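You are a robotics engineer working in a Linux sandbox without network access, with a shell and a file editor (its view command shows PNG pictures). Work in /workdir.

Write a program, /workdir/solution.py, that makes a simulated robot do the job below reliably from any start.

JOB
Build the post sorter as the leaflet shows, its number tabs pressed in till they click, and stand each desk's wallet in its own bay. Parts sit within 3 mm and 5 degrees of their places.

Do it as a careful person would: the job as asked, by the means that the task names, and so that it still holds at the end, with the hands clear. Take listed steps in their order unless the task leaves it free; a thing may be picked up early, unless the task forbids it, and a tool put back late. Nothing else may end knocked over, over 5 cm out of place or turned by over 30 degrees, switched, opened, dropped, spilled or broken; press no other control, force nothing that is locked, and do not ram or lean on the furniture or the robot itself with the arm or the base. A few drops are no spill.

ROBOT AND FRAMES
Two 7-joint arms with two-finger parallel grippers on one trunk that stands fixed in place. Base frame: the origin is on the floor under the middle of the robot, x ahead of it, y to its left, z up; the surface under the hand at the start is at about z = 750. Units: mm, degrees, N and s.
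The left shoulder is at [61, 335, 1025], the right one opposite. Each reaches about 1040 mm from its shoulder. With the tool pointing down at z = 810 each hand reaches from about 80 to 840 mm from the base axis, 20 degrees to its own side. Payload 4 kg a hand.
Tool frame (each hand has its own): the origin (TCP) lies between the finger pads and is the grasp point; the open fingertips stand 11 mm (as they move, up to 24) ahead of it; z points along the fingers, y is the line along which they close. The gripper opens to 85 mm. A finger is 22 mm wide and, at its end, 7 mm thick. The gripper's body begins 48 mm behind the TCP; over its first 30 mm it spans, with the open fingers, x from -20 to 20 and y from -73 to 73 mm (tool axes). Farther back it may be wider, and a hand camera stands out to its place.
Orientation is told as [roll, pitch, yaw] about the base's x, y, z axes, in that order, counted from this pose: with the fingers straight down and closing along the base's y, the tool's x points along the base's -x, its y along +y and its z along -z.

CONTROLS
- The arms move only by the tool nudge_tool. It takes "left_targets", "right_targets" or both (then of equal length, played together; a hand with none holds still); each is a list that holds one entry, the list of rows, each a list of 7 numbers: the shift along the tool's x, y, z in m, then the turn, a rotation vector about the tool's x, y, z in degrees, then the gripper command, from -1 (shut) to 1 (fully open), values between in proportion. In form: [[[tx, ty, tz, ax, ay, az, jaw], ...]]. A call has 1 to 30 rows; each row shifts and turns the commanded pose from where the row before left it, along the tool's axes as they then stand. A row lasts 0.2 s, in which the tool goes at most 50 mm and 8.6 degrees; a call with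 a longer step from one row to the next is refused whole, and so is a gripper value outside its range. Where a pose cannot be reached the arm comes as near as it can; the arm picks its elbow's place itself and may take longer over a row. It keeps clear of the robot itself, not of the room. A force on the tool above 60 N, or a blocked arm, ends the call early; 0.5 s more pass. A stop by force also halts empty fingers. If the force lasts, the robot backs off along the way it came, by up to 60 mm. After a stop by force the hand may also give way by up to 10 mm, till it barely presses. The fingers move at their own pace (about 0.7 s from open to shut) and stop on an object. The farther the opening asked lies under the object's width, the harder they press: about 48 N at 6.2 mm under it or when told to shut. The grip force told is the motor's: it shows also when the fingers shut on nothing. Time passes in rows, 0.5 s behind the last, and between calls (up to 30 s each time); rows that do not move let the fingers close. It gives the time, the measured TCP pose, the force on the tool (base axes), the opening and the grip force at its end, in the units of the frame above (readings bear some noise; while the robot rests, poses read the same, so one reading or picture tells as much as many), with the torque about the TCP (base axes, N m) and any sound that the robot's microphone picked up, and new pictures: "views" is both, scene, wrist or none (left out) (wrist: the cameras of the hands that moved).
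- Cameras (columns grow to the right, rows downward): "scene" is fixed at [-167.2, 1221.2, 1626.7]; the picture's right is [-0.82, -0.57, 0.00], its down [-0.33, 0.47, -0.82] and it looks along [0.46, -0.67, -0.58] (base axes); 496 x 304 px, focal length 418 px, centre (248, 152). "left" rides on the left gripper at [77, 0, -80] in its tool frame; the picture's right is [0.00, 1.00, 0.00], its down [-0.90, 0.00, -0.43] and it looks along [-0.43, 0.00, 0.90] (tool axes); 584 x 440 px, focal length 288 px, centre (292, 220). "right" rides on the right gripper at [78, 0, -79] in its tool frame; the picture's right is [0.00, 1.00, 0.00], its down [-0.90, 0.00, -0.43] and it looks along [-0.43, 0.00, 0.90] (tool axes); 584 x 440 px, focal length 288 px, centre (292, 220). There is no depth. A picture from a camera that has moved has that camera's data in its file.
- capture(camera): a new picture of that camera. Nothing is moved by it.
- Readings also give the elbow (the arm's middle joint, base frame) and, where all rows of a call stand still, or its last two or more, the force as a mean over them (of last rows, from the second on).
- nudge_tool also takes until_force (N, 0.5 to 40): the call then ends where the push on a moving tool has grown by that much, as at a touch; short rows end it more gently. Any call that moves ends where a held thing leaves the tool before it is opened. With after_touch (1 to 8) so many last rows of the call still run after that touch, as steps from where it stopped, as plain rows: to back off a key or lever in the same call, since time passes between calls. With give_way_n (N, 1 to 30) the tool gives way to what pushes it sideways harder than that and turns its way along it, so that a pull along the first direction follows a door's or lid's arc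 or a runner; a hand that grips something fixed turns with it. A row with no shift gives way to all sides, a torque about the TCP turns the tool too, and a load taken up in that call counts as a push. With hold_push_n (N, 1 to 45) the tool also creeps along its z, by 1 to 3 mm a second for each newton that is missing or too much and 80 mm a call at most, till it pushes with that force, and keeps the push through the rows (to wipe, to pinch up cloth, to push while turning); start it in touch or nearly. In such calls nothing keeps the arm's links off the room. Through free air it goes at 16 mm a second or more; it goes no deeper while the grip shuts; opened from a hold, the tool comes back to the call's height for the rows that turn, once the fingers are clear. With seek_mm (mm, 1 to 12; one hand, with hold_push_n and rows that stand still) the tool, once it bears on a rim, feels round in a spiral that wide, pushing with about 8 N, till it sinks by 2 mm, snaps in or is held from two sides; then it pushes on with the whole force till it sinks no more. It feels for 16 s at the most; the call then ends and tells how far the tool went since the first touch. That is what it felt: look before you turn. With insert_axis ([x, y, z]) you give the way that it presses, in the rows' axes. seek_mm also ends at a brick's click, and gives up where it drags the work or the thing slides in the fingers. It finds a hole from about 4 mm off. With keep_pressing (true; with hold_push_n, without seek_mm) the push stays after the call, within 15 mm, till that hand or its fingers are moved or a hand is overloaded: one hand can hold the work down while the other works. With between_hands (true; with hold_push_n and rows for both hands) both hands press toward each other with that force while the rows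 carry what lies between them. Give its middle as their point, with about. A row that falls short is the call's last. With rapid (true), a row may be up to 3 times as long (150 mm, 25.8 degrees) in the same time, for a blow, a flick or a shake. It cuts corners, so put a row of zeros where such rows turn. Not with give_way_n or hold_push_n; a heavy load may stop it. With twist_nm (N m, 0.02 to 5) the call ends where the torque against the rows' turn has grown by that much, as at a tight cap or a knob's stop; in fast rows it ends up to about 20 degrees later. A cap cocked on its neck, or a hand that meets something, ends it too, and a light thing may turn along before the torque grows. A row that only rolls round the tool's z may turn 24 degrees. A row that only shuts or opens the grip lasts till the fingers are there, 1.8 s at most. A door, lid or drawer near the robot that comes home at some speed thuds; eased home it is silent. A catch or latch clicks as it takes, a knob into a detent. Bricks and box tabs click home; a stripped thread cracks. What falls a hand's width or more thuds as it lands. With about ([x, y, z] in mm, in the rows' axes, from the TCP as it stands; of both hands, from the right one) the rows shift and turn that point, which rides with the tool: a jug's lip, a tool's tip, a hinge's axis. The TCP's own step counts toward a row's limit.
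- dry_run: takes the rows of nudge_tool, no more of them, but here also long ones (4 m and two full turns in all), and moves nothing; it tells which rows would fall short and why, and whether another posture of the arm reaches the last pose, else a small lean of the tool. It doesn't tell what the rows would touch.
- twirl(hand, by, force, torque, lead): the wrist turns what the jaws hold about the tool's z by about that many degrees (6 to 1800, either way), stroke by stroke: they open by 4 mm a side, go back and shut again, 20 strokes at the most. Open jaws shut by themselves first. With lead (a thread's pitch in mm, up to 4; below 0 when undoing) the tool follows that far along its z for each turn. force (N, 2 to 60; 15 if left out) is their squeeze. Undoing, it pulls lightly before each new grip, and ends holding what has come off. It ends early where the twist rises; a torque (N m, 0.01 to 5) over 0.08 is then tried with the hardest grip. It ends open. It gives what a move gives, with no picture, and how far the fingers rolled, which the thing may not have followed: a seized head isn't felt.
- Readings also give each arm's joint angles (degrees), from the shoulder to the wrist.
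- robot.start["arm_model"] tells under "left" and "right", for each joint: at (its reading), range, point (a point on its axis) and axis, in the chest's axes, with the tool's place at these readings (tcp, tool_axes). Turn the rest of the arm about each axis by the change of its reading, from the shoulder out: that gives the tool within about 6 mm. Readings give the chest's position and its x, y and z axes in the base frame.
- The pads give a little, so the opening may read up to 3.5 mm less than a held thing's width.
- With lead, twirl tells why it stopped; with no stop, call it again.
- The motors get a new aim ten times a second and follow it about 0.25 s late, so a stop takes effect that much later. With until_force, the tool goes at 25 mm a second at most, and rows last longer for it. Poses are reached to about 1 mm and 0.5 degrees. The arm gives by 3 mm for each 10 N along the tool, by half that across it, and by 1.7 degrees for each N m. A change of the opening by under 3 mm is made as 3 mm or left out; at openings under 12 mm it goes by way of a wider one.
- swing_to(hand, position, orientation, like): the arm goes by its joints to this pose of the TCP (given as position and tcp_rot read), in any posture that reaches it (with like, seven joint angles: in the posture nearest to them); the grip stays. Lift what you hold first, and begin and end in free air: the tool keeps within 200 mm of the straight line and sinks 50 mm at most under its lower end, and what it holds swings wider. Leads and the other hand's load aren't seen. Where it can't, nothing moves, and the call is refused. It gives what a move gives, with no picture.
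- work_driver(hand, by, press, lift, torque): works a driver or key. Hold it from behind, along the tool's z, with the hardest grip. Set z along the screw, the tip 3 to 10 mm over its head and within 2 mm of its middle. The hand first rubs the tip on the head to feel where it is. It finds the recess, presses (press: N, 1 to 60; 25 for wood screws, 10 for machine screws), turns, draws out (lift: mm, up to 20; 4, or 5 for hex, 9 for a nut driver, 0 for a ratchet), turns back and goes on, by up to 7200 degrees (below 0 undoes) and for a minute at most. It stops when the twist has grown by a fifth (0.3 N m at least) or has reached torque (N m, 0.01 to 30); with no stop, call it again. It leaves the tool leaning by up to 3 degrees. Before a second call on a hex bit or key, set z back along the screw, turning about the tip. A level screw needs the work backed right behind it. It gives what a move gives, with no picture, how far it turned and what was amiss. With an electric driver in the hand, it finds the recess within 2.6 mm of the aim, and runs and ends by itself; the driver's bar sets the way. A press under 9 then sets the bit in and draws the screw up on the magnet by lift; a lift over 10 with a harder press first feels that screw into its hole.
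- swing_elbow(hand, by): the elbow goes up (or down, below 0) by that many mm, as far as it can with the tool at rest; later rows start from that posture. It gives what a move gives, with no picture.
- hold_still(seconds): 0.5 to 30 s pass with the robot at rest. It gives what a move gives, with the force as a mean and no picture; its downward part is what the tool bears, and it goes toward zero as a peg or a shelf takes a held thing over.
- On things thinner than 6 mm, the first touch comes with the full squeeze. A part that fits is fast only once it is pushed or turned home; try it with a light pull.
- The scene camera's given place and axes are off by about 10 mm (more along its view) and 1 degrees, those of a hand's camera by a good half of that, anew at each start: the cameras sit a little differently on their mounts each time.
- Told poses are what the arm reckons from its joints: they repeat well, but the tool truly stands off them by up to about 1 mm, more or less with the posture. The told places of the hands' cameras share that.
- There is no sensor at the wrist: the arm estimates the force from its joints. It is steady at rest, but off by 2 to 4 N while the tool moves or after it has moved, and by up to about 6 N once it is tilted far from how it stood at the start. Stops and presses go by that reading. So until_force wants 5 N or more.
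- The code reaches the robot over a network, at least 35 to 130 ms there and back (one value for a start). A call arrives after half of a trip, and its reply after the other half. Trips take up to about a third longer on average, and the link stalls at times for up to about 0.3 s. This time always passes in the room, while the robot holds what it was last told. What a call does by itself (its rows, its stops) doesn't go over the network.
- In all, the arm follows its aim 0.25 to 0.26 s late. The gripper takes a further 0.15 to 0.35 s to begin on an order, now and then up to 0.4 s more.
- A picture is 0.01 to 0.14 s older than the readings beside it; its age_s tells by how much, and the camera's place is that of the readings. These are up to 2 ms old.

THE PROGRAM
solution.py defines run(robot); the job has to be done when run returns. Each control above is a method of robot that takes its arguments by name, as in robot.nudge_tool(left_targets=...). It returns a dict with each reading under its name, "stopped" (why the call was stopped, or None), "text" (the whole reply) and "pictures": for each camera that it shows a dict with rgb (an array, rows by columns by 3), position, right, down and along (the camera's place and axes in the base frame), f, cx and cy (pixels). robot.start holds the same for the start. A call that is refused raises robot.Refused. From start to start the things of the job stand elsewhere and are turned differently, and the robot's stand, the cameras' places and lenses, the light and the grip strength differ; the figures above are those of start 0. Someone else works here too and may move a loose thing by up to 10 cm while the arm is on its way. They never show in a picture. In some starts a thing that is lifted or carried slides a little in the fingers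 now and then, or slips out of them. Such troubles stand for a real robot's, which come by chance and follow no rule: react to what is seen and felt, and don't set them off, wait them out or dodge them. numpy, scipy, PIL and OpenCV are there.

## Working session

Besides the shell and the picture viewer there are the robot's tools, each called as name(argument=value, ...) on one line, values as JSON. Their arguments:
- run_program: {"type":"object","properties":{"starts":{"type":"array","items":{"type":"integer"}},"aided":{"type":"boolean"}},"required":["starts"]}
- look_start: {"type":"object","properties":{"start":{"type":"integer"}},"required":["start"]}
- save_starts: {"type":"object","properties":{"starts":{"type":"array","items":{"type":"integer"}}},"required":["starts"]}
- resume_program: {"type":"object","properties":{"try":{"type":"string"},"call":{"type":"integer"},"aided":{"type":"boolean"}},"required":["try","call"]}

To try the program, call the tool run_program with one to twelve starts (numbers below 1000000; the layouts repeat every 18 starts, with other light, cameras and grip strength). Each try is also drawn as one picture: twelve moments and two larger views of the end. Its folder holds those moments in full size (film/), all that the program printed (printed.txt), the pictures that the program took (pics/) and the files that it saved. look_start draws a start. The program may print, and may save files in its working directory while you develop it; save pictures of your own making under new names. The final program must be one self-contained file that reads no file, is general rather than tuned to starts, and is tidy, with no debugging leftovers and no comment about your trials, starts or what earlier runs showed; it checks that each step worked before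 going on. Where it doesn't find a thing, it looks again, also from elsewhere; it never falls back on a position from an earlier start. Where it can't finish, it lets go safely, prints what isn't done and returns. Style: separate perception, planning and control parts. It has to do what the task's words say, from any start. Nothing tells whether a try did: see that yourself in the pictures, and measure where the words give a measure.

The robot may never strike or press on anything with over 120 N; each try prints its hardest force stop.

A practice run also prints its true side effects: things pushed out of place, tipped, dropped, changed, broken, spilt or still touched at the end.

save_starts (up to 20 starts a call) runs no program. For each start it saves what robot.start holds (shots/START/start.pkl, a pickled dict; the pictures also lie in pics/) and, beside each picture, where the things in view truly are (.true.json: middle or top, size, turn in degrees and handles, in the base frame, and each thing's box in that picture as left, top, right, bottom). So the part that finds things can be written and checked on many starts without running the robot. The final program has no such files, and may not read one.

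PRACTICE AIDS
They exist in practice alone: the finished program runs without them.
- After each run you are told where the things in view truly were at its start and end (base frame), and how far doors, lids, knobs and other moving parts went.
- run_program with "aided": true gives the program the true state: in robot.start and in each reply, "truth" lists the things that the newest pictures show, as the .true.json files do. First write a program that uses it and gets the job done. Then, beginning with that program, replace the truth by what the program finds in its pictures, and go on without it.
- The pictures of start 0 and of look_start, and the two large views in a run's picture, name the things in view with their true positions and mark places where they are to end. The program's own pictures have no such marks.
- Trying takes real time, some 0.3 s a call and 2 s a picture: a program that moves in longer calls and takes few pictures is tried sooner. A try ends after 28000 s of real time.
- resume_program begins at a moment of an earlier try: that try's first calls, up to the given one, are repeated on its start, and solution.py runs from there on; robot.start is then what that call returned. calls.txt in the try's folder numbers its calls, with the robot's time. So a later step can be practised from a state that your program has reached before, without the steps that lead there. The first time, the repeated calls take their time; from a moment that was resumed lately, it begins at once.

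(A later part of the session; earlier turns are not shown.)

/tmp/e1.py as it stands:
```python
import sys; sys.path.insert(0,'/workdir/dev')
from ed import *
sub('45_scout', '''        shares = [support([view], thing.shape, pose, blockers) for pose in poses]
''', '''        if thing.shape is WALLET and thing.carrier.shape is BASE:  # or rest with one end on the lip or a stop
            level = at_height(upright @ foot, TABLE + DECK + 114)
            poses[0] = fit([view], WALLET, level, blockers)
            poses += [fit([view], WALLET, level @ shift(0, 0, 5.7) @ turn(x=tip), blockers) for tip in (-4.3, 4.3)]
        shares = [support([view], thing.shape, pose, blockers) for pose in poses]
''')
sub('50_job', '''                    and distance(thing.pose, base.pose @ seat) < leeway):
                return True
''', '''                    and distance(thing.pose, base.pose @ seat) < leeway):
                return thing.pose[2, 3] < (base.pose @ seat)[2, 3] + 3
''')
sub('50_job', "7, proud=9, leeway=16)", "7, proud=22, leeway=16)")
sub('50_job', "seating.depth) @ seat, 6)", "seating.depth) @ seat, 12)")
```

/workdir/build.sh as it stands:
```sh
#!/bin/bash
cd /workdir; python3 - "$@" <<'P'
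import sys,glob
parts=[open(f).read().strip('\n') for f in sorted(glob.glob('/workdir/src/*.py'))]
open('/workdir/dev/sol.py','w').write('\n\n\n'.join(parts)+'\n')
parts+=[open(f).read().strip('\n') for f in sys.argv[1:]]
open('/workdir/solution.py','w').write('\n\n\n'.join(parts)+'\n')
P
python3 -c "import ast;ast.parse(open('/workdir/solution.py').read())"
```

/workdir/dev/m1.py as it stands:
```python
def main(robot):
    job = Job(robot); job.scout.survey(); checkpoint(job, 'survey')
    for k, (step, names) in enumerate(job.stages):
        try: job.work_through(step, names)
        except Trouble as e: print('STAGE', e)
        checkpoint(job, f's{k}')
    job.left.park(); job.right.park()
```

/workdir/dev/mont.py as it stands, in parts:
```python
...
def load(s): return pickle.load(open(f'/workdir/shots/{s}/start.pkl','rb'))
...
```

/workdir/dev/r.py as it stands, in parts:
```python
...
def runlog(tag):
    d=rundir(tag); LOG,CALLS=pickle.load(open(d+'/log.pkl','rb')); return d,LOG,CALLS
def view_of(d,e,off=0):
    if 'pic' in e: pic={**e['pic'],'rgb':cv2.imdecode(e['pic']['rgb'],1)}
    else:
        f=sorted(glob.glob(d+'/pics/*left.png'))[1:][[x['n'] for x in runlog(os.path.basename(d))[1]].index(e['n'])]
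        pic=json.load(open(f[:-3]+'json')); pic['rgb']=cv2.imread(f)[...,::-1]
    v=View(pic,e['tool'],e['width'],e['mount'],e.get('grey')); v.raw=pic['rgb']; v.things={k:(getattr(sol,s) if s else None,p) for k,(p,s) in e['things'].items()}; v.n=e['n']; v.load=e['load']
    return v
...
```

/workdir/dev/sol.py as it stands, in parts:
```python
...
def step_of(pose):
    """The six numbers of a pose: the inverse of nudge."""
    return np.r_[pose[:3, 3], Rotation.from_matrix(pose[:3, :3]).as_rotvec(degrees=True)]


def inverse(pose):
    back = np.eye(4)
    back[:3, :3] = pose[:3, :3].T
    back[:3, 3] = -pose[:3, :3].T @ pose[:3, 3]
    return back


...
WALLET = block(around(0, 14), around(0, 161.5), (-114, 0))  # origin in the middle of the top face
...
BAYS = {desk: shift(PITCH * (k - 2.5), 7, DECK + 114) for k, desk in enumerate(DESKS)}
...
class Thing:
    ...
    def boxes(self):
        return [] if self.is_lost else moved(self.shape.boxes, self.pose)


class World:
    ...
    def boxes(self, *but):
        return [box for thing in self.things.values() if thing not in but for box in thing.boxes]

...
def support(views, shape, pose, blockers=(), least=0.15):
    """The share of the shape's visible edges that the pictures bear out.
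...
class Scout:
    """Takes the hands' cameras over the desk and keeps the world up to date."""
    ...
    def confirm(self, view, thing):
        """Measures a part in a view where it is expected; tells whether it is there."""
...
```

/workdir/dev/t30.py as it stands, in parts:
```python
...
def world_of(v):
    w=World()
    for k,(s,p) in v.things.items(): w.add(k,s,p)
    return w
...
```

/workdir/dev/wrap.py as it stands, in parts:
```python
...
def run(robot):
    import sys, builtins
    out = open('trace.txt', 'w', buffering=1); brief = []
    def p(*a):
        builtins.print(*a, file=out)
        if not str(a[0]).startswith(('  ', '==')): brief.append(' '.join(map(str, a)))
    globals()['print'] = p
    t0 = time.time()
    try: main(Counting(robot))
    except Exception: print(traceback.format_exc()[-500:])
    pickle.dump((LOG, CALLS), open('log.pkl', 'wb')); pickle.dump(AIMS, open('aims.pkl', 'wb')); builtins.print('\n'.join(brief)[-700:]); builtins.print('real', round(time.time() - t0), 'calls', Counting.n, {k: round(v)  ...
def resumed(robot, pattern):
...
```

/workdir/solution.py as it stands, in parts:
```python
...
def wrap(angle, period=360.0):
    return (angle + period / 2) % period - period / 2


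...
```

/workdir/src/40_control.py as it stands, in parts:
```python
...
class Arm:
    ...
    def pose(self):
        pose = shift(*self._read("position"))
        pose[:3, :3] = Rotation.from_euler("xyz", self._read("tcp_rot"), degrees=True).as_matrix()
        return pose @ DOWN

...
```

```bash
cd /workdir && cat > dev/ed.py <<'EOF'
import glob
def _f(f): return '/workdir/'+f if '.' in f else glob.glob(f'/workdir/src/{f}*')[0]
def sub(f,a,b,cnt=1):
    f=_f(f); s=open(f).read(); assert a in s,(f,a); open(f,'w').write(s.replace(a,b,cnt))
def cut(f,a,b,new=''):
    f=_f(f); s=open(f).read(); i=s.index(a); j=s.index(b,i) if b else len(s); open(f,'w').write(s[:i]+new+s[j:])
EOF
cp dev/ed.py ./ed.py; sed -i 's/poses += \[fit(\[view\], WALLET, level @ shift(0, 0, 5.7) @ turn(x=tip), blockers) for tip in (-4.3, 4.3)\]/poses += [fit([view], WALLET, level @ shift(0, along, 5.7) @ turn(x=tip), blockers)\n                      for tip in (-4.3, 4.3) for along in (-6, -3, 0, 3, 6)]/' /tmp/e1.py; python /tmp/e1.py && ./build.sh dev/wrap.py dev/m1.py && cat > dev/t40.py <<'EOF'
from t30 import *
d,LOG,C=runlog('021_start21'); L={e['n']:e for e in LOG}
for n,name in ((652,'red'),(667,'orange'),(670,'orange'),(685,'yellow'),(685,'orange'),(701,'green')):
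    v=view_of(d,L[n]); w=world_of(v); t=w[name+' wallet']; t.carrier=w['base']; s=Scout(w,None,None)
    ok=s.confirm(v,t); print(n,name,ok,step_of(inverse(w['base'].pose@BAYS[name])@t.pose).round(1),round(support([v],WALLET,t.pose,w.boxes(t)),2))
EOF
python dev/t40.py
```

```text
652 red True [ 0.8 -1.2  0.   0.   0.   0.1] 0.96
667 orange True [-0.  -0.6  5.7 -4.3  0.  -0.2] 0.99
670 orange True [ 0.2 -0.5  5.7 -4.3  0.  -0.2] 0.88
685 yellow True [-0.5 -0.2  0.   0.   0.   0.1] 0.84
685 orange True [ 0.1 -1.9  5.7 -4.3  0.  -0.2] 0.8
701 green True [ 0.  -0.7  0.   0.   0.  -0.3] 0.97
```

```bash
cd /workdir && ls -la runs/021_start21/log.pkl; du -sh runs; df -h . | tail -1
```

```text
-rw-r--r-- 1 agent agent 43821680 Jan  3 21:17 runs/021_start21/log.pkl
759M	runs
/dev/vda        252G  2.5G   79G   4% /
```

```bash
cd /workdir && python - <<'EOF'
from ed import *
sub('dev/wrap.py', "pickle.dump((LOG, CALLS), open('log.pkl', 'wb'));", "pickle.dump((LOG[:70], CALLS), open('log.pkl', 'wb')); [pickle.dump(LOG[k:k + 70], open(f'log{k // 70}.pkl', 'wb')) for k in range(70, len(LOG), 70)];")
sub('dev/r.py', "LOG,CALLS=pickle.load(open(d+'/log.pkl','rb'));", "LOG,CALLS=pickle.load(open(d+'/log.pkl','rb')); [LOG.extend(pickle.load(open(f,'rb'))) for f in sorted(glob.glob(d+'/log?.pkl'))];")
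EOF
./build.sh dev/wrap.py dev/m1.py && python -c "import ast;ast.parse(open('solution.py').read())"
```

```text
(no output)
```

run_program(starts=[24,25,26,27,28,29,30,31,32,33,34,35])

```text
start 24: the program ran to its end; ended at 1166 s after 677 calls; force stops 0; side effects: none; picture: runs/022_start24/film.png
truly, at the start (base frame, mm): sorter base middle [457.0, 282.0, 766.0], turned -79.0 degrees; bay divider middle [462.0, 734.0, 809.0], turned -91.0 degrees; end wall middle [461.0, 701.0, 809.0], turned -91.0 degrees; bay divider middle [461.0, 668.0, 809.0], turned -91.0 degrees; bay divider middle [460.0, 635.0, 809.0], turned -91.0 degrees; end wall middle [459.0, 602.0, 809.0], turned -91.0 degrees; bay divider middle [458.0, 569.0, 809.0], turned -91.0 degrees; bay divider middle [457.0, 536.0, 809.0], turned -91.0 degrees; comb rail middle [283.0, 623.0, 763.0], turned -99.0 degrees; red post wallet middle [507.0, -29.0, 811.0], turned -88.0 degrees; orange post wallet middle [510.0, -105.0, 811.0], turned -88.0 degrees; yellow post wallet middle [502.0, 85.0, 811.0], turned -88.0 degrees; green post wallet middle [508.0, -67.0, 811.0], turned -88.0 degrees; blue post wallet middle [504.0, 47.0, 811.0], turned -88.0 degrees; purple post wallet middle [505.0, 9.0, 811.0], turned -88.0 degrees; red number tab middle [281.0, 145.0, 757.0], turned -132.0 degrees
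truly, at the end (base frame, mm): sorter base middle [457.0, 282.0, 766.0], turned -79.0 degrees; bay divider middle [461.0, 369.0, 811.0], turned -79.0 degrees; end wall middle [452.0, 410.0, 811.0], turned -79.0 degrees; bay divider middle [477.0, 286.0, 811.0], turned -79.0 degrees; end wall middle [502.0, 163.0, 811.0], turned -79.0 degrees; bay divider middle [493.0, 204.0, 811.0], turned -79.0 degrees; bay divider middle [485.0, 245.0, 811.0], turned -79.0 degrees; comb rail middle [558.0, 303.0, 862.0], turned -79.0 degrees; red post wallet middle [441.0, 386.0, 827.0], turned -79.0 degrees; orange post wallet middle [449.0, 346.0, 827.0], turned -78.0 degrees; yellow post wallet middle [458.0, 304.0, 827.0], turned -78.0 degrees; green post wallet middle [466.0, 263.0, 827.0], turned -79.0 degrees; blue post wallet middle [474.0, 222.0, 827.0], turned -79.0 degrees; purple post wallet middle [483.0, 181.0, 827.0], turned -79.0 degrees; red number tab middle [330.0, 364.0, 777.0], turned -79.0 degrees; orange number tab middle [338.0, 323.0, 777.0], turned -79.0 degrees

real 1532 calls 677 {'swing_to': 48, 'nudge_tool': 1302, 'capture': 53}

start 25: the program ran to its end; ended at 112 s after 51 calls; force stops 0; side effects: none; picture: runs/022_start25/film.png
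truly, at the start (base frame, mm): sorter base middle [465.0, 349.0, 766.0], turned 9.0 degrees; bay divider middle [506.0, 755.0, 809.0], turned -68.0 degrees; end wall middle [518.0, 724.0, 809.0], turned -68.0 degrees; bay divider middle [530.0, 694.0, 809.0], turned -68.0 degrees; bay divider middle [543.0, 663.0, 809.0], turned -68.0 degrees; end wall middle [555.0, 632.0, 809.0], turned -68.0 degrees; bay divider middle [567.0, 602.0, 809.0], turned -68.0 degrees; bay divider middle [580.0, 571.0, 809.0], turned -68.0 degrees; comb rail middle [359.0, 660.0, 763.0], turned -94.0 degrees; red post wallet middle [675.0, 32.0, 811.0], turned -90.0 degrees; orange post wallet middle [675.0, -44.0, 811.0], turned -90.0 degrees; yellow post wallet middle [674.0, 146.0, 811.0], turned -90.0 degrees; green post wallet middle [675.0, -6.0, 811.0], turned -90.0 degrees; blue post wallet middle [674.0, 108.0, 811.0], turned -90.0 degrees; purple post wallet middle [674.0, 70.0, 811.0], turned -90.0 degrees; red number tab middle [404.0, -110.0, 757.0], turned -148.0 degrees
truly, at the end (base frame, mm): sorter base middle [465.0, 349.0, 766.0], turned 9.0 degrees; bay divider middle [506.0, 755.0, 809.0], turned -68.0 degrees; end wall middle [518.0, 724.0, 809.0], turned -68.0 degrees; bay divider middle [530.0, 694.0, 809.0], turned -68.0 degrees; bay divider middle [543.0, 663.0, 809.0], turned -68.0 degrees; end wall middle [555.0, 632.0, 809.0], turned -68.0 degrees; bay divider middle [567.0, 602.0, 809.0], turned -68.0 degrees; bay divider middle [580.0, 571.0, 809.0], turned -68.0 degrees; comb rail middle [359.0, 660.0, 763.0], turned -94.0 degrees; yellow post wallet middle [674.0, 146.0, 811.0], turned -90.0 degrees; blue post wallet middle [674.0, 108.0,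 811.0], turned -90.0 degrees; purple post wallet middle [674.0, 70.0, 811.0], turned -90.0 degrees; red number tab middle [404.0, -110.0, 757.0], turned -148.0 degrees; orange number tab middle [495.0, 183.0, 757.0], turned -18.0 degrees; green number tab middle [343.0, -65.0, 757.0], turned 108.0 degrees; blue number tab middle [344.0, 84.0, 757.0], turned -149.0 degrees
turn self.look_from(eyes_above(self.kinematics.shoulder, target, heights), target, subject, yaw)
           ~~~~~~~~~~~~~~^^^^^^^^^^^^^^^^^^^^^^^^^^^^^^^^^^^^^^^^^^^^^^^^^^^^^^^^^^^^^^^^^^^^^^^^^^^^^
  File "solution.py", line 1377, in look_from
    self.follow(route.legs)
    ~~~~~~~~~~~^^^^^^^^^^^^
  File "solution.py", line 1248, in follow
    raise Trouble(f"the {self.side} arm did not get there: {stopped or 'out of reach'}")
<run_path>.Trouble: the right arm did not get there: out of reach

real 157 calls 51 {'swing_to': 10, 'nudge_tool': 75, 'capture': 9}

start 26: the program ran to its end; ended at 947 s after 574 calls; force stops 0; side effects: none; picture: runs/022_start26/film.png
truly, at the start (base frame, mm): sorter base middle [471.0, 239.0, 766.0], turned -90.0 degrees; bay divider middle [517.0, 649.0, 809.0], turned -94.0 degrees; end wall middle [514.0, 616.0, 809.0], turned -94.0 degrees; bay divider middle [511.0, 583.0, 809.0], turned -94.0 degrees; bay divider middle [509.0, 550.0, 809.0], turned -94.0 degrees; end wall middle [506.0, 518.0, 809.0], turned -94.0 degrees; bay divider middle [504.0, 485.0, 809.0], turned -94.0 degrees; bay divider middle [501.0, 452.0, 809.0], turned -94.0 degrees; comb rail middle [350.0, 541.0, 763.0], turned -81.0 degrees; red post wallet middle [567.0, -84.0, 811.0], turned -76.0 degrees; orange post wallet middle [585.0, -158.0,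 811.0], turned -76.0 degrees; yellow post wallet middle [539.0, 26.0, 811.0], turned -76.0 degrees; green post wallet middle [576.0, -121.0, 811.0], turned -76.0 degrees; blue post wallet middle [548.0, -11.0, 811.0], turned -76.0 degrees; purple post wallet middle [557.0, -48.0, 811.0], turned -76.0 degrees; red number tab middle [307.0, 154.0, 757.0], turned 161.0 degrees
truly, at the end (base frame, mm): sorter base middle [471.0, 239.0, 766.0], turned -90.0 degrees; bay divider middle [492.0, 281.0, 811.0], turned -90.0 degrees; end wall middle [492.0, 365.0, 811.0], turned -90.0 degrees; bay divider middle [492.0, 323.0, 811.0], turned -90.0 degrees; bay divider middle [492.0, 239.0, 811.0], turned -90.0 degrees; end wall middle [491.0, 113.0, 811.0], turned -90.0 degrees; bay divider middle [492.0, 197.0, 811.0], turned -90.0 degrees; bay divider middle [491.0, 155.0, 811.0], turned -90.0 degrees; comb rail middle [574.0, 239.0, 862.0], turned -90.0 degrees; red post wallet middle [478.0, 344.0, 827.0], turned -90.0 degrees; orange post wallet middle [479.0, 301.0, 827.0], turned -90.0 degrees; yellow post wallet middle [478.0, 260.0, 827.0], turned -90.0 degrees; green post wallet middle [477.0, 218.0, 827.0], turned -90.0 degrees; blue post wallet middle [479.0, 175.0, 827.0], turned -90.0 degrees; purple post wallet middle [479.0, 134.0, 827.0], turned -90.0 degrees; red number tab middle [363.0, 344.0, 777.0], turned 90.0 degrees
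blue tab: the blue tab is not where it was
purple tab: the purple tab is not where it was
real 1200 calls 574 {'nudge_tool': 1033, 'swing_to': 15, 'capture': 51}

start 27: the program ran to its end; ended at 1413 s after 765 calls; force stops 0; side effects: none; picture: runs/022_start27/film.png
truly, at the start (base frame, mm): sorter base middle [562.0, 339.0, 766.0], turned -171.0 degrees; bay divider middle [501.0, 741.0, 809.0], turned -62.0 degrees; end wall middle [516.0, 711.0, 809.0], turned -62.0 degrees; bay divider middle [531.0, 682.0, 809.0], turned -62.0 degrees; bay divider middle [547.0, 653.0, 809.0], turned -62.0 degrees; end wall middle [562.0, 624.0, 809.0], turned -62.0 degrees; bay divider middle [578.0, 595.0, 809.0], turned -62.0 degrees; bay divider middle [593.0, 566.0, 809.0], turned -62.0 degrees; comb rail middle [330.0, 618.0, 763.0], turned 106.0 degrees; red post wallet middle [642.0, 55.0, 811.0], turned -86.0 degrees; orange post wallet middle [647.0, -21.0, 811.0], turned -86.0 degrees; yellow post wallet middle [633.0, 169.0, 811.0], turned -86.0 degrees; green post wallet middle [644.0, 17.0, 811.0], turned -86.0 degrees; blue post wallet middle [636.0, 131.0, 811.0], turned -86.0 degrees; purple post wallet middle [639.0, 93.0, 811.0], turned -86.0 degrees; red number tab middle [718.0, -95.0, 757.0], turned 132.0 degrees
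truly, at the end (base frame, mm): sorter base middle [562.0, 339.0, 766.0], turned -171.0 degrees; bay divider middle [565.0, 319.0, 811.0], turned -171.0 degrees; end wall middle [690.0, 339.0, 811.0], turned -171.0 degrees; bay divider middle [648.0, 333.0, 811.0], turned -171.0 degrees; bay divider middle [524.0, 312.0, 811.0], turned -171.0 degrees; end wall middle [441.0, 299.0, 811.0], turned -171.0 degrees; bay divider middle [607.0, 326.0, 811.0], turned -171.0 degrees; bay divider middle [482.0, 306.0, 811.0], turned -171.0 degrees; comb rail middle [578.0, 238.0, 862.0], turned -171.0 degrees; red post wallet middle [666.0, 350.0, 827.0], turned -171.0 degrees; orange post wallet middle [625.0, 344.0, 827.0], turned -171.0 degrees; yellow post wallet middle [584.0, 336.0, 827.0], turned -171.0 degrees; green post wallet middle [542.0, 331.0, 827.0], turned -171.0 degrees; blue post wallet middle [501.0, 324.0, 827.0], turned -171.0 degrees; purple post wallet middle [459.0, 316.0, 827.0], turned -171.0 degrees; red number tab middle [649.0, 462.0, 777.0], turned -171.0 degrees
divider 1: the left arm did not get there: out of reach
divider 1: the divider 1 is not where it was
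divider 3: the divider 3 slipped out of the fingers
divider 1: the divider 1 is not where it was
red tab: there is no way to take the red tab
red tab: there is no way to take the red tab
yellow tab: the yellow tab is not where it was
real 1740 calls 765 {'nudge_tool': 1510, 'swing_to': 48, 'capture': 64}

start 28: the program ran to its end; ended at 1059 s after 606 calls; force stops 0; side effects: none; picture: runs/022_start28/film.png
truly, at the start (base frame, mm): sorter base middle [443.0, 341.0, 766.0], turned -81.0 degrees; bay divider middle [456.0, 750.0, 809.0], turned -75.0 degrees; end wall middle [465.0, 718.0, 809.0], turned -75.0 degrees; bay divider middle [473.0, 686.0, 809.0], turned -75.0 degrees; bay divider middle [482.0, 654.0, 809.0], turned -75.0 degrees; end wall middle [490.0, 622.0, 809.0], turned -75.0 degrees; bay divider middle [499.0, 590.0, 809.0], turned -75.0 degrees; bay divider middle [507.0, 558.0, 809.0], turned -75.0 degrees; comb rail middle [299.0, 628.0, 763.0], turned -98.0 degrees; red post wallet middle [583.0, 38.0, 811.0], turned -73.0 degrees; orange post wallet middle [605.0, -35.0, 811.0], turned -73.0 degrees; yellow post wallet middle [550.0, 147.0, 811.0], turned -73.0 degrees; green post wallet middle [594.0, 1.0, 811.0], turned -73.0 degrees; blue post wallet middle [561.0, 110.0, 811.0], turned -73.0 degrees; purple post wallet middle [572.0, 74.0, 811.0], turned -73.0 degrees; red number tab middle [604.0, -132.0, 757.0], turned 109.0 degrees
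truly, at the end (base frame, mm): sorter base middle [443.0, 341.0, 766.0], turned -81.0 degrees; bay divider middle [451.0, 428.0, 811.0], turned -81.0 degrees; end wall middle [444.0, 469.0, 811.0], turned -81.0 degrees; bay divider middle [457.0, 386.0, 811.0], turned -81.0 degrees; bay divider middle [463.0, 345.0, 811.0], turned -81.0 degrees; end wall middle [483.0, 220.0, 811.0], turned -81.0 degrees; bay divider middle [470.0, 303.0, 811.0], turned -81.0 degrees; bay divider middle [476.0, 262.0, 811.0], turned -81.0 degrees; comb rail middle [545.0, 357.0, 862.0], turned -81.0 degrees; red post wallet middle [435.0, 447.0, 827.0], turned -81.0 degrees; orange post wallet middle [442.0, 405.0, 827.0], turned -81.0 degrees; yellow post wallet middle [447.0, 363.0, 827.0], turned -81.0 degrees; green post wallet middle [452.0, 322.0, 827.0], turned -81.0 degrees; blue post wallet middle [460.0, 281.0, 827.0], turned -81.0 degrees; purple post wallet middle [467.0, 240.0, 827.0], turned -81.0 degrees; orange number tab middle [327.0, 387.0, 777.0], turned 99.0 degrees
red tab: the fingers did not shut on the red tab
red tab: there is no way to take the red tab
red tab: there is no way to take the red tab
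red tab: there is no way to take the red tab
red tab: there is no way to take the red tab
red tab: there is no way to take the red tab
STAGE no try did for: red tab
real 1337 calls 606 {'nudge_tool': 1155, 'swing_to': 23, 'capture': 53}

start 29: the program ran to its end; ended at 1124 s after 673 calls; force stops 0; side effects: none; picture: runs/022_start29/film.png
truly, at the start (base frame, mm): sorter base middle [442.0, 249.0, 766.0], turned -96.0 degrees; bay divider middle [511.0, 666.0, 809.0], turned -112.0 degrees; end wall middle [498.0, 636.0, 809.0], turned -112.0 degrees; bay divider middle [486.0, 605.0, 809.0], turned -112.0 degrees; bay divider middle [474.0, 574.0, 809.0], turned -112.0 degrees; end wall middle [461.0, 544.0, 809.0], turned -112.0 degrees; bay divider middle [449.0, 513.0, 809.0], turned -112.0 degrees; bay divider middle [437.0, 483.0, 809.0], turned -112.0 degrees; comb rail middle [247.0, 567.0, 763.0], turned 79.0 degrees; red post wallet middle [544.0, -86.0, 811.0], turned -66.0 degrees; orange post wallet middle [574.0, -155.0, 811.0], turned -66.0 degrees; yellow post wallet middle [497.0, 18.0, 811.0], turned -66.0 degrees; green post wallet middle [559.0, -121.0, 811.0], turned -66.0 degrees; blue post wallet middle [513.0, -16.0, 811.0], turned -66.0 degrees; purple post wallet middle [528.0, -51.0, 811.0], turned -66.0 degrees; red number tab middle [232.0, -70.0, 757.0], turned 38.0 degrees
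truly, at the end (base frame, mm): sorter base middle [442.0, 249.0, 766.0], turned -96.0 degrees; bay divider middle [471.0, 330.0, 811.0], turned -96.0 degrees; end wall middle [475.0, 372.0, 811.0], turned -95.0 degrees; bay divider middle [467.0, 288.0, 811.0], turned -95.0 degrees; bay divider middle [463.0, 247.0, 811.0], turned -95.0 degrees; end wall middle [451.0, 121.0, 811.0], turned -95.0 degrees; bay divider middle [459.0, 205.0, 811.0], turned -96.0 degrees; bay divider middle [455.0, 163.0, 811.0], turned -95.0 degrees; comb rail middle [545.0, 239.0, 862.0], turned 85.0 degrees; red post wallet middle [458.0, 352.0, 827.0], turned -95.0 degrees; orange post wallet middle [455.0, 311.0, 827.0], turned -95.0 degrees; yellow post wallet middle [450.0, 268.0, 827.0], turned -95.0 degrees; green post wallet middle [446.0, 226.0, 827.0], turned -95.0 degrees; blue post wallet middle [443.0, 185.0, 827.0], turned -95.0 degrees; purple post wallet middle [439.0, 144.0, 827.0], turned -95.0 degrees; red number tab middle [345.0, 363.0, 777.0], turned -95.0 degrees
rail: the rail is not seen in its place
rail: there is no way to carry the rail
rail: there is no way to carry the rail
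rail: there is no way to carry the rail
rail: there is no way to carry the rail
rail: there is no way to carry the rail
STAGE no try did for: rail
blue tab: the blue tab is not where it was
real 1393 calls 673 {'nudge_tool': 1172, 'swing_to': 38, 'capture': 64}

start 30: the program ran to its end; ended at 1283 s after 739 calls; force stops 0; side effects: none; picture: runs/022_start30/film.png
truly, at the start (base frame, mm): sorter base middle [554.0, 271.0, 766.0], turned -94.0 degrees; bay divider middle [618.0, 707.0, 809.0], turned -109.0 degrees; end wall middle [608.0, 675.0, 809.0], turned -109.0 degrees; bay divider middle [597.0, 644.0, 809.0], turned -109.0 degrees; bay divider middle [587.0, 613.0, 809.0], turned -109.0 degrees; end wall middle [576.0, 582.0, 809.0], turned -109.0 degrees; bay divider middle [565.0, 550.0, 809.0], turned -109.0 degrees; bay divider middle [555.0, 519.0, 809.0], turned -109.0 degrees; comb rail middle [407.0, 487.0, 763.0], turned 86.0 degrees; red post wallet middle [598.0, -77.0, 811.0], turned -81.0 degrees; orange post wallet middle [609.0, -152.0, 811.0], turned -81.0 degrees; yellow post wallet middle [580.0, 36.0, 811.0], turned -81.0 degrees; green post wallet middle [603.0, -115.0, 811.0], turned -81.0 degrees; blue post wallet middle [586.0, -2.0, 811.0], turned -81.0 degrees; purple post wallet middle [592.0, -39.0, 811.0], turned -81.0 degrees; red number tab middle [311.0, -47.0, 757.0], turned 171.0 degrees
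truly, at the end (base frame, mm): sorter base middle [554.0, 271.0, 766.0], turned -94.0 degrees; bay divider middle [580.0, 354.0, 811.0], turned -93.0 degrees; end wall middle [583.0, 396.0, 811.0], turned -94.0 degrees; bay divider middle [575.0, 270.0, 811.0], turned -94.0 degrees; bay divider middle [572.0, 228.0, 811.0], turned -94.0 degrees; end wall middle [567.0, 144.0, 811.0], turned -94.0 degrees; bay divider middle [578.0, 312.0, 811.0], turned -94.0 degrees; bay divider middle [570.0, 186.0, 811.0], turned -94.0 degrees; comb rail middle [658.0, 265.0, 862.0], turned 86.0 degrees; red post wallet middle [568.0, 376.0, 827.0], turned -93.0 degrees; orange post wallet middle [566.0, 334.0, 827.0], turned -93.0 degrees; yellow post wallet middle [562.0, 292.0, 827.0], turned -93.0 degrees; green post wallet middle [561.0, 249.0, 827.0], turned -93.0 degrees; blue post wallet middle [557.0, 207.0, 827.0], turned -93.0 degrees; purple post wallet middle [554.0, 166.0, 827.0], turned -94.0 degrees; green number tab middle [445.0, 257.0, 777.0], turned -94.0 degrees
rail: the left arm did not get there: out of reach
rail: the rail slipped out of the fingers
orange tab: the orange tab slipped out of the fingers
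yellow tab: the yellow tab is not where it was
yellow tab: the yellow tab is not where it was
purple tab: the purple tab slipped out of the fingers
purple tab: the fingers did not shut on the purple tab
real 1684 calls 739 {'swing_to': 49, 'nudge_tool': 1453, 'capture': 58}

start 31: the program ran to its end; ended at 1637 s after 893 calls; force stops 0; side effects: none; picture: runs/022_start31/film.png
truly, at the start (base frame, mm): sorter base middle [460.0, 236.0, 766.0], turned -9.0 degrees; bay divider middle [599.0, 607.0, 809.0], turned -72.0 degrees; end wall middle [609.0, 575.0, 809.0], turned -72.0 degrees; bay divider middle [619.0, 544.0, 809.0], turned -72.0 degrees; bay divider middle [629.0, 513.0, 809.0], turned -72.0 degrees; end wall middle [639.0, 481.0, 809.0], turned -72.0 degrees; bay divider middle [650.0, 450.0, 809.0], turned -72.0 degrees; bay divider middle [660.0, 418.0, 809.0], turned -72.0 degrees; comb rail middle [440.0, 593.0, 763.0], turned 75.0 degrees; red post wallet middle [547.0, -134.0, 811.0], turned -98.0 degrees; orange post wallet middle [537.0, -209.0, 811.0], turned -98.0 degrees; yellow post wallet middle [562.0, -21.0, 811.0], turned -98.0 degrees; green post wallet middle [542.0, -172.0, 811.0], turned -98.0 degrees; blue post wallet middle [557.0, -59.0, 811.0], turned -98.0 degrees; purple post wallet middle [552.0, -96.0, 811.0], turned -98.0 degrees; red number tab middle [351.0, 75.0, 757.0], turned -92.0 degrees
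truly, at the end (base frame, mm): sorter base middle [459.0, 237.0, 766.0], turned -9.0 degrees; bay divider middle [379.0, 270.0, 811.0], turned -9.0 degrees; end wall middle [586.0, 237.0, 811.0], turned -9.0 degrees; bay divider middle [420.0, 263.0, 811.0], turned -9.0 degrees; bay divider middle [462.0, 257.0, 811.0], turned -9.0 degrees; end wall middle [337.0, 276.0, 811.0], turned -9.0 degrees; bay divider middle [545.0, 244.0, 811.0], turned -9.0 degrees; bay divider middle [503.0, 250.0, 811.0], turned -9.0 degrees; comb rail middle [475.0, 338.0, 862.0], turned -9.0 degrees; red post wallet middle [356.0, 258.0, 827.0], turned -9.0 degrees; orange post wallet middle [398.0, 252.0, 827.0], turned -9.0 degrees; yellow post wallet middle [439.0, 244.0, 827.0], turned -9.0 degrees; green post wallet middle [480.0, 239.0, 827.0], turned -9.0 degrees; blue post wallet middle [521.0, 232.0, 827.0], turned -9.0 degrees; purple post wallet middle [563.0, 225.0, 827.0], turned -9.0 degrees; red number tab middle [338.0, 146.0, 777.0], turned 171.0 degrees
orange tab is not where it was
yellow tab: the yellow tab slipped out of the fingers
yellow tab: the left arm did not get there: stopped in row 6 (left hand): the held thing left the tool; the commanded pose is now the measured one
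green tab: the green tab slipped out of the fingers
orange tab: the orange tab is not where it was
orange tab: the orange tab is not where it was
yellow tab: the yellow tab was not found
yellow tab: the yellow tab was not found
orange tab: the orange tab is not where it was
orange tab: the orange tab is not where it was
yellow tab: there is no way to take the yellow tab
yellow tab: there is no way to take the yellow tab
STAGE no try did for: orange tab, yellow tab
real 1984 calls 893 {'swing_to': 125, 'nudge_tool': 1624, 'capture': 88}

start 32: the program ran to its end; ended at 1128 s after 658 calls; force stops 0; side effects: none; picture: runs/022_start32/film.png
truly, at the start (base frame, mm): sorter base middle [596.0, 281.0, 766.0], turned 79.0 degrees; bay divider middle [656.0, 673.0, 809.0], turned -97.0 degrees; end wall middle [652.0, 640.0, 809.0], turned -97.0 degrees; bay divider middle [648.0, 608.0, 809.0], turned -97.0 degrees; bay divider middle [644.0, 575.0, 809.0], turned -97.0 degrees; end wall middle [639.0, 542.0, 809.0], turned -97.0 degrees; bay divider middle [635.0, 510.0, 809.0], turned -97.0 degrees; bay divider middle [631.0, 477.0, 809.0], turned -97.0 degrees; comb rail middle [442.0, 637.0, 763.0], turned 92.0 degrees; red post wallet middle [595.0, -36.0, 811.0], turned -88.0 degrees; orange post wallet middle [597.0, -112.0, 811.0], turned -88.0 degrees; yellow post wallet middle [592.0, 77.0, 811.0], turned -88.0 degrees; green post wallet middle [596.0, -74.0, 811.0], turned -88.0 degrees; blue post wallet middle [593.0, 40.0, 811.0], turned -88.0 degrees; purple post wallet middle [594.0, 2.0, 811.0], turned -88.0 degrees; red number tab middle [343.0, 47.0, 757.0], turned 122.0 degrees
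truly, at the end (base frame, mm): sorter base middle [597.0, 280.0, 766.0], turned 79.0 degrees; bay divider middle [560.0, 202.0, 811.0], turned 79.0 degrees; end wall middle [552.0, 161.0, 811.0], turned 79.0 degrees; bay divider middle [568.0, 243.0, 811.0], turned 79.0 degrees; bay divider middle [577.0, 285.0, 811.0], turned 78.0 degrees; end wall middle [602.0, 408.0, 811.0], turned 78.0 degrees; bay divider middle [585.0, 326.0, 811.0], turned 79.0 degrees; bay divider middle [593.0, 367.0, 811.0], turned 79.0 degrees; comb rail middle [496.0, 301.0, 862.0], turned 79.0 degrees; red post wallet middle [570.0, 180.0, 827.0], turned -101.0 degrees; orange post wallet middle [578.0, 221.0, 827.0], turned -101.0 degrees; yellow post wallet middle [586.0, 261.0, 827.0], turned -101.0 degrees; green post wallet middle [594.0, 303.0, 827.0], turned -101.0 degrees; blue post wallet middle [604.0, 343.0, 827.0], turned -101.0 degrees; purple post wallet middle [610.0, 384.0, 827.0], turned -101.0 degrees; red number tab middle [682.0, 156.0, 777.0], turned 79.0 degrees
orange tab: the fingers did not shut on the orange tab
real 1482 calls 658 {'nudge_tool': 1276, 'swing_to': 38, 'capture': 48}

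start 33: the program ran to its end; ended at 1409 s after 825 calls; force stops 0; side effects: none; picture: runs/022_start33/film.png
truly, at the start (base frame, mm): sorter base middle [472.0, 252.0, 766.0], turned -95.0 degrees; bay divider middle [550.0, 666.0, 809.0], turned -117.0 degrees; end wall middle [535.0, 637.0, 809.0], turned -117.0 degrees; bay divider middle [520.0, 608.0, 809.0], turned -117.0 degrees; bay divider middle [504.0, 578.0, 809.0], turned -117.0 degrees; end wall middle [489.0, 549.0, 809.0], turned -117.0 degrees; bay divider middle [474.0, 520.0, 809.0], turned -117.0 degrees; bay divider middle [459.0, 490.0, 809.0], turned -117.0 degrees; comb rail middle [300.0, 689.0, 763.0], turned 104.0 degrees; red post wallet middle [540.0, -74.0, 811.0], turned -83.0 degrees; orange post wallet middle [549.0, -149.0, 811.0], turned -83.0 degrees; yellow post wallet middle [527.0, 39.0, 811.0], turned -83.0 degrees; green post wallet middle [544.0, -112.0, 811.0], turned -83.0 degrees; blue post wallet middle [531.0, 2.0, 811.0], turned -83.0 degrees; purple post wallet middle [535.0, -36.0, 811.0], turned -83.0 degrees; red number tab middle [325.0, -224.0, 757.0], turned 26.0 degrees
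truly, at the end (base frame, mm): sorter base middle [472.0, 252.0, 766.0], turned -95.0 degrees; bay divider middle [493.0, 251.0, 811.0], turned -94.0 degrees; end wall middle [483.0, 125.0, 811.0], turned -95.0 degrees; bay divider middle [520.0, 606.0, 809.0], turned -117.0 degrees; bay divider middle [504.0, 577.0, 809.0], turned -117.0 degrees; end wall middle [503.0, 376.0, 811.0], turned -95.0 degrees; bay divider middle [500.0, 334.0, 811.0], turned -95.0 degrees; bay divider middle [490.0, 209.0, 811.0], turned -95.0 degrees; comb rail middle [576.0, 244.0, 862.0], turned 85.0 degrees; red post wallet middle [487.0, 356.0, 827.0], turned -94.0 degrees; orange post wallet middle [484.0, 314.0, 827.0], turned -94.0 degrees; yellow post wallet middle [481.0, 273.0, 827.0], turned -94.0 degrees; green post wallet middle [476.0, 231.0, 827.0], turned -94.0 degrees; blue post wallet middle [474.0, 189.0, 827.0], turned -94.0 degrees; purple post wallet middle [471.0, 147.0, 827.0], turned -94.0 degrees; red number tab middle [373.0, 365.0, 777.0], turned -95.0 degrees
ivider 5: the left arm did not get there: out of reach
divider 2: the divider 2 is not where it was
divider 2: the divider 2 is not where it was
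divider 5: there is no way to carry the divider 5
divider 5: there is no way to carry the divider 5
divider 2: the divider 2 is not where it was
divider 2: the divider 2 is not where it was
divider 5: there is no way to carry the divider 5
divider 5: there is no way to carry the divider 5
STAGE no try did for: divider 2, divider 5
rail: the rail is not where it was
rail: the rail is not where it was
rail: the rail is not where it was
rail: the rail is not where it was
rail: the rail is not where it was
red tab: the red tab slipped out of the fingers
real 1707 calls 825 {'swing_to': 34, 'nudge_tool': 1483, 'capture': 64}

start 34: the program ran to its end; ended at 1099 s after 685 calls; force stops 0; side effects: none; picture: runs/022_start34/film.png
truly, at the start (base frame, mm): sorter base middle [578.0, 289.0, 766.0], turned -175.0 degrees; bay divider middle [616.0, 683.0, 809.0], turned -87.0 degrees; end wall middle [618.0, 650.0, 809.0], turned -87.0 degrees; bay divider middle [619.0, 617.0, 809.0], turned -87.0 degrees; bay divider middle [621.0, 584.0, 809.0], turned -87.0 degrees; end wall middle [623.0, 551.0, 809.0], turned -87.0 degrees; bay divider middle [624.0, 518.0, 809.0], turned -87.0 degrees; bay divider middle [626.0, 485.0, 809.0], turned -87.0 degrees; comb rail middle [486.0, 635.0, 763.0], turned -85.0 degrees; red post wallet middle [693.0, -59.0, 811.0], turned -94.0 degrees; orange post wallet middle [688.0, -135.0, 811.0], turned -94.0 degrees; yellow post wallet middle [701.0, 54.0, 811.0], turned -94.0 degrees; green post wallet middle [690.0, -97.0, 811.0], turned -94.0 degrees; blue post wallet middle [698.0, 16.0, 811.0], turned -94.0 degrees; purple post wallet middle [696.0, -21.0, 811.0], turned -94.0 degrees; red number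 tab middle [348.0, 187.0, 757.0], turned 132.0 degrees
truly, at the end (base frame, mm): sorter base middle [578.0, 289.0, 766.0], turned -175.0 degrees; bay divider middle [664.0, 275.0, 811.0], turned -175.0 degrees; bay divider middle [622.0, 272.0, 811.0], turned -175.0 degrees; bay divider middle [580.0, 268.0, 811.0], turned -175.0 degrees; end wall middle [454.0, 256.0, 811.0], turned -175.0 degrees; bay divider middle [538.0, 264.0, 811.0], turned -175.0 degrees; bay divider middle [496.0, 260.0, 811.0], turned -175.0 degrees; comb rail middle [587.0, 185.0, 862.0], turned 5.0 degrees; red post wallet middle [683.0, 291.0, 827.0], turned -175.0 degrees; orange post wallet middle [640.0, 287.0, 827.0], turned -175.0 degrees; yellow post wallet middle [600.0, 283.0, 827.0], turned -175.0 degrees; green post wallet middle [559.0, 279.0, 827.0], turned -175.0 degrees; blue post wallet middle [516.0, 275.0, 827.0], turned -175.0 degrees; purple post wallet middle [474.0, 271.0, 827.0], turned -175.0 degrees; orange number tab middle [631.0, 402.0, 777.0], turned 5.0 degrees; yellow number tab middle [589.0, 398.0, 777.0], turned 5.0 degrees
green tab: the green tab is not where it was
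purple tab: the purple tab slipped out of the fingers
blue wallet: the blue wallet slipped out of the fingers
real 1415 calls 685 {'swing_to': 28, 'nudge_tool': 1224, 'capture': 49}

start 35: the program ran to its end; ended at 1017 s after 623 calls; force stops 0; side effects: none; picture: runs/022_start35/film.png
truly, at the start (base frame, mm): sorter base middle [580.0, 255.0, 766.0], turned 11.0 degrees; bay divider middle [574.0, 669.0, 809.0], turned -72.0 degrees; end wall middle [584.0, 638.0, 809.0], turned -72.0 degrees; bay divider middle [595.0, 606.0, 809.0], turned -72.0 degrees; bay divider middle [605.0, 575.0, 809.0], turned -72.0 degrees; end wall middle [615.0, 544.0, 809.0], turned -72.0 degrees; bay divider middle [625.0, 512.0, 809.0], turned -72.0 degrees; bay divider middle [636.0, 481.0, 809.0], turned -72.0 degrees; comb rail middle [405.0, 541.0, 763.0], turned 84.0 degrees; red post wallet middle [672.0, -58.0, 811.0], turned -99.0 degrees; orange post wallet middle [661.0, -133.0, 811.0], turned -99.0 degrees; yellow post wallet middle [690.0, 55.0, 811.0], turned -99.0 degrees; green post wallet middle [667.0, -95.0, 811.0], turned -99.0 degrees; blue post wallet middle [684.0, 17.0, 811.0], turned -99.0 degrees; purple post wallet middle [678.0, -20.0, 811.0], turned -99.0 degrees; red number tab middle [366.0, -100.0, 757.0], turned -117.0 degrees
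truly, at the end (base frame, mm): sorter base middle [580.0, 255.0, 766.0], turned 11.0 degrees; bay divider middle [494.0, 259.0, 811.0], turned 11.0 degrees; end wall middle [453.0, 250.0, 811.0], turned 11.0 degrees; bay divider middle [535.0, 267.0, 811.0], turned 11.0 degrees; bay divider middle [576.0, 275.0, 811.0], turned 11.0 degrees; end wall middle [700.0, 300.0, 811.0], turned 11.0 degrees; bay divider middle [617.0, 283.0, 811.0], turned 11.0 degrees; bay divider middle [659.0, 292.0, 811.0], turned 11.0 degrees; comb rail middle [560.0, 356.0, 862.0], turned 11.0 degrees; red post wallet middle [476.0, 242.0, 827.0], turned -169.0 degrees; orange post wallet middle [518.0, 250.0, 827.0], turned -169.0 degrees; yellow post wallet middle [558.0, 258.0, 827.0], turned -169.0 degrees; green post wallet middle [599.0, 265.0, 827.0], turned -169.0 degrees; blue post wallet middle [641.0, 274.0, 827.0], turned -169.0 degrees; purple post wallet middle [683.0, 281.0, 827.0], turned -169.0 degrees; red number tab middle [499.0, 128.0, 777.0], turned 11.0 degrees
rail: the left arm did not get there: out of reach
real 1359 calls 623 {'nudge_tool': 1183, 'swing_to': 14, 'capture': 54}
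```

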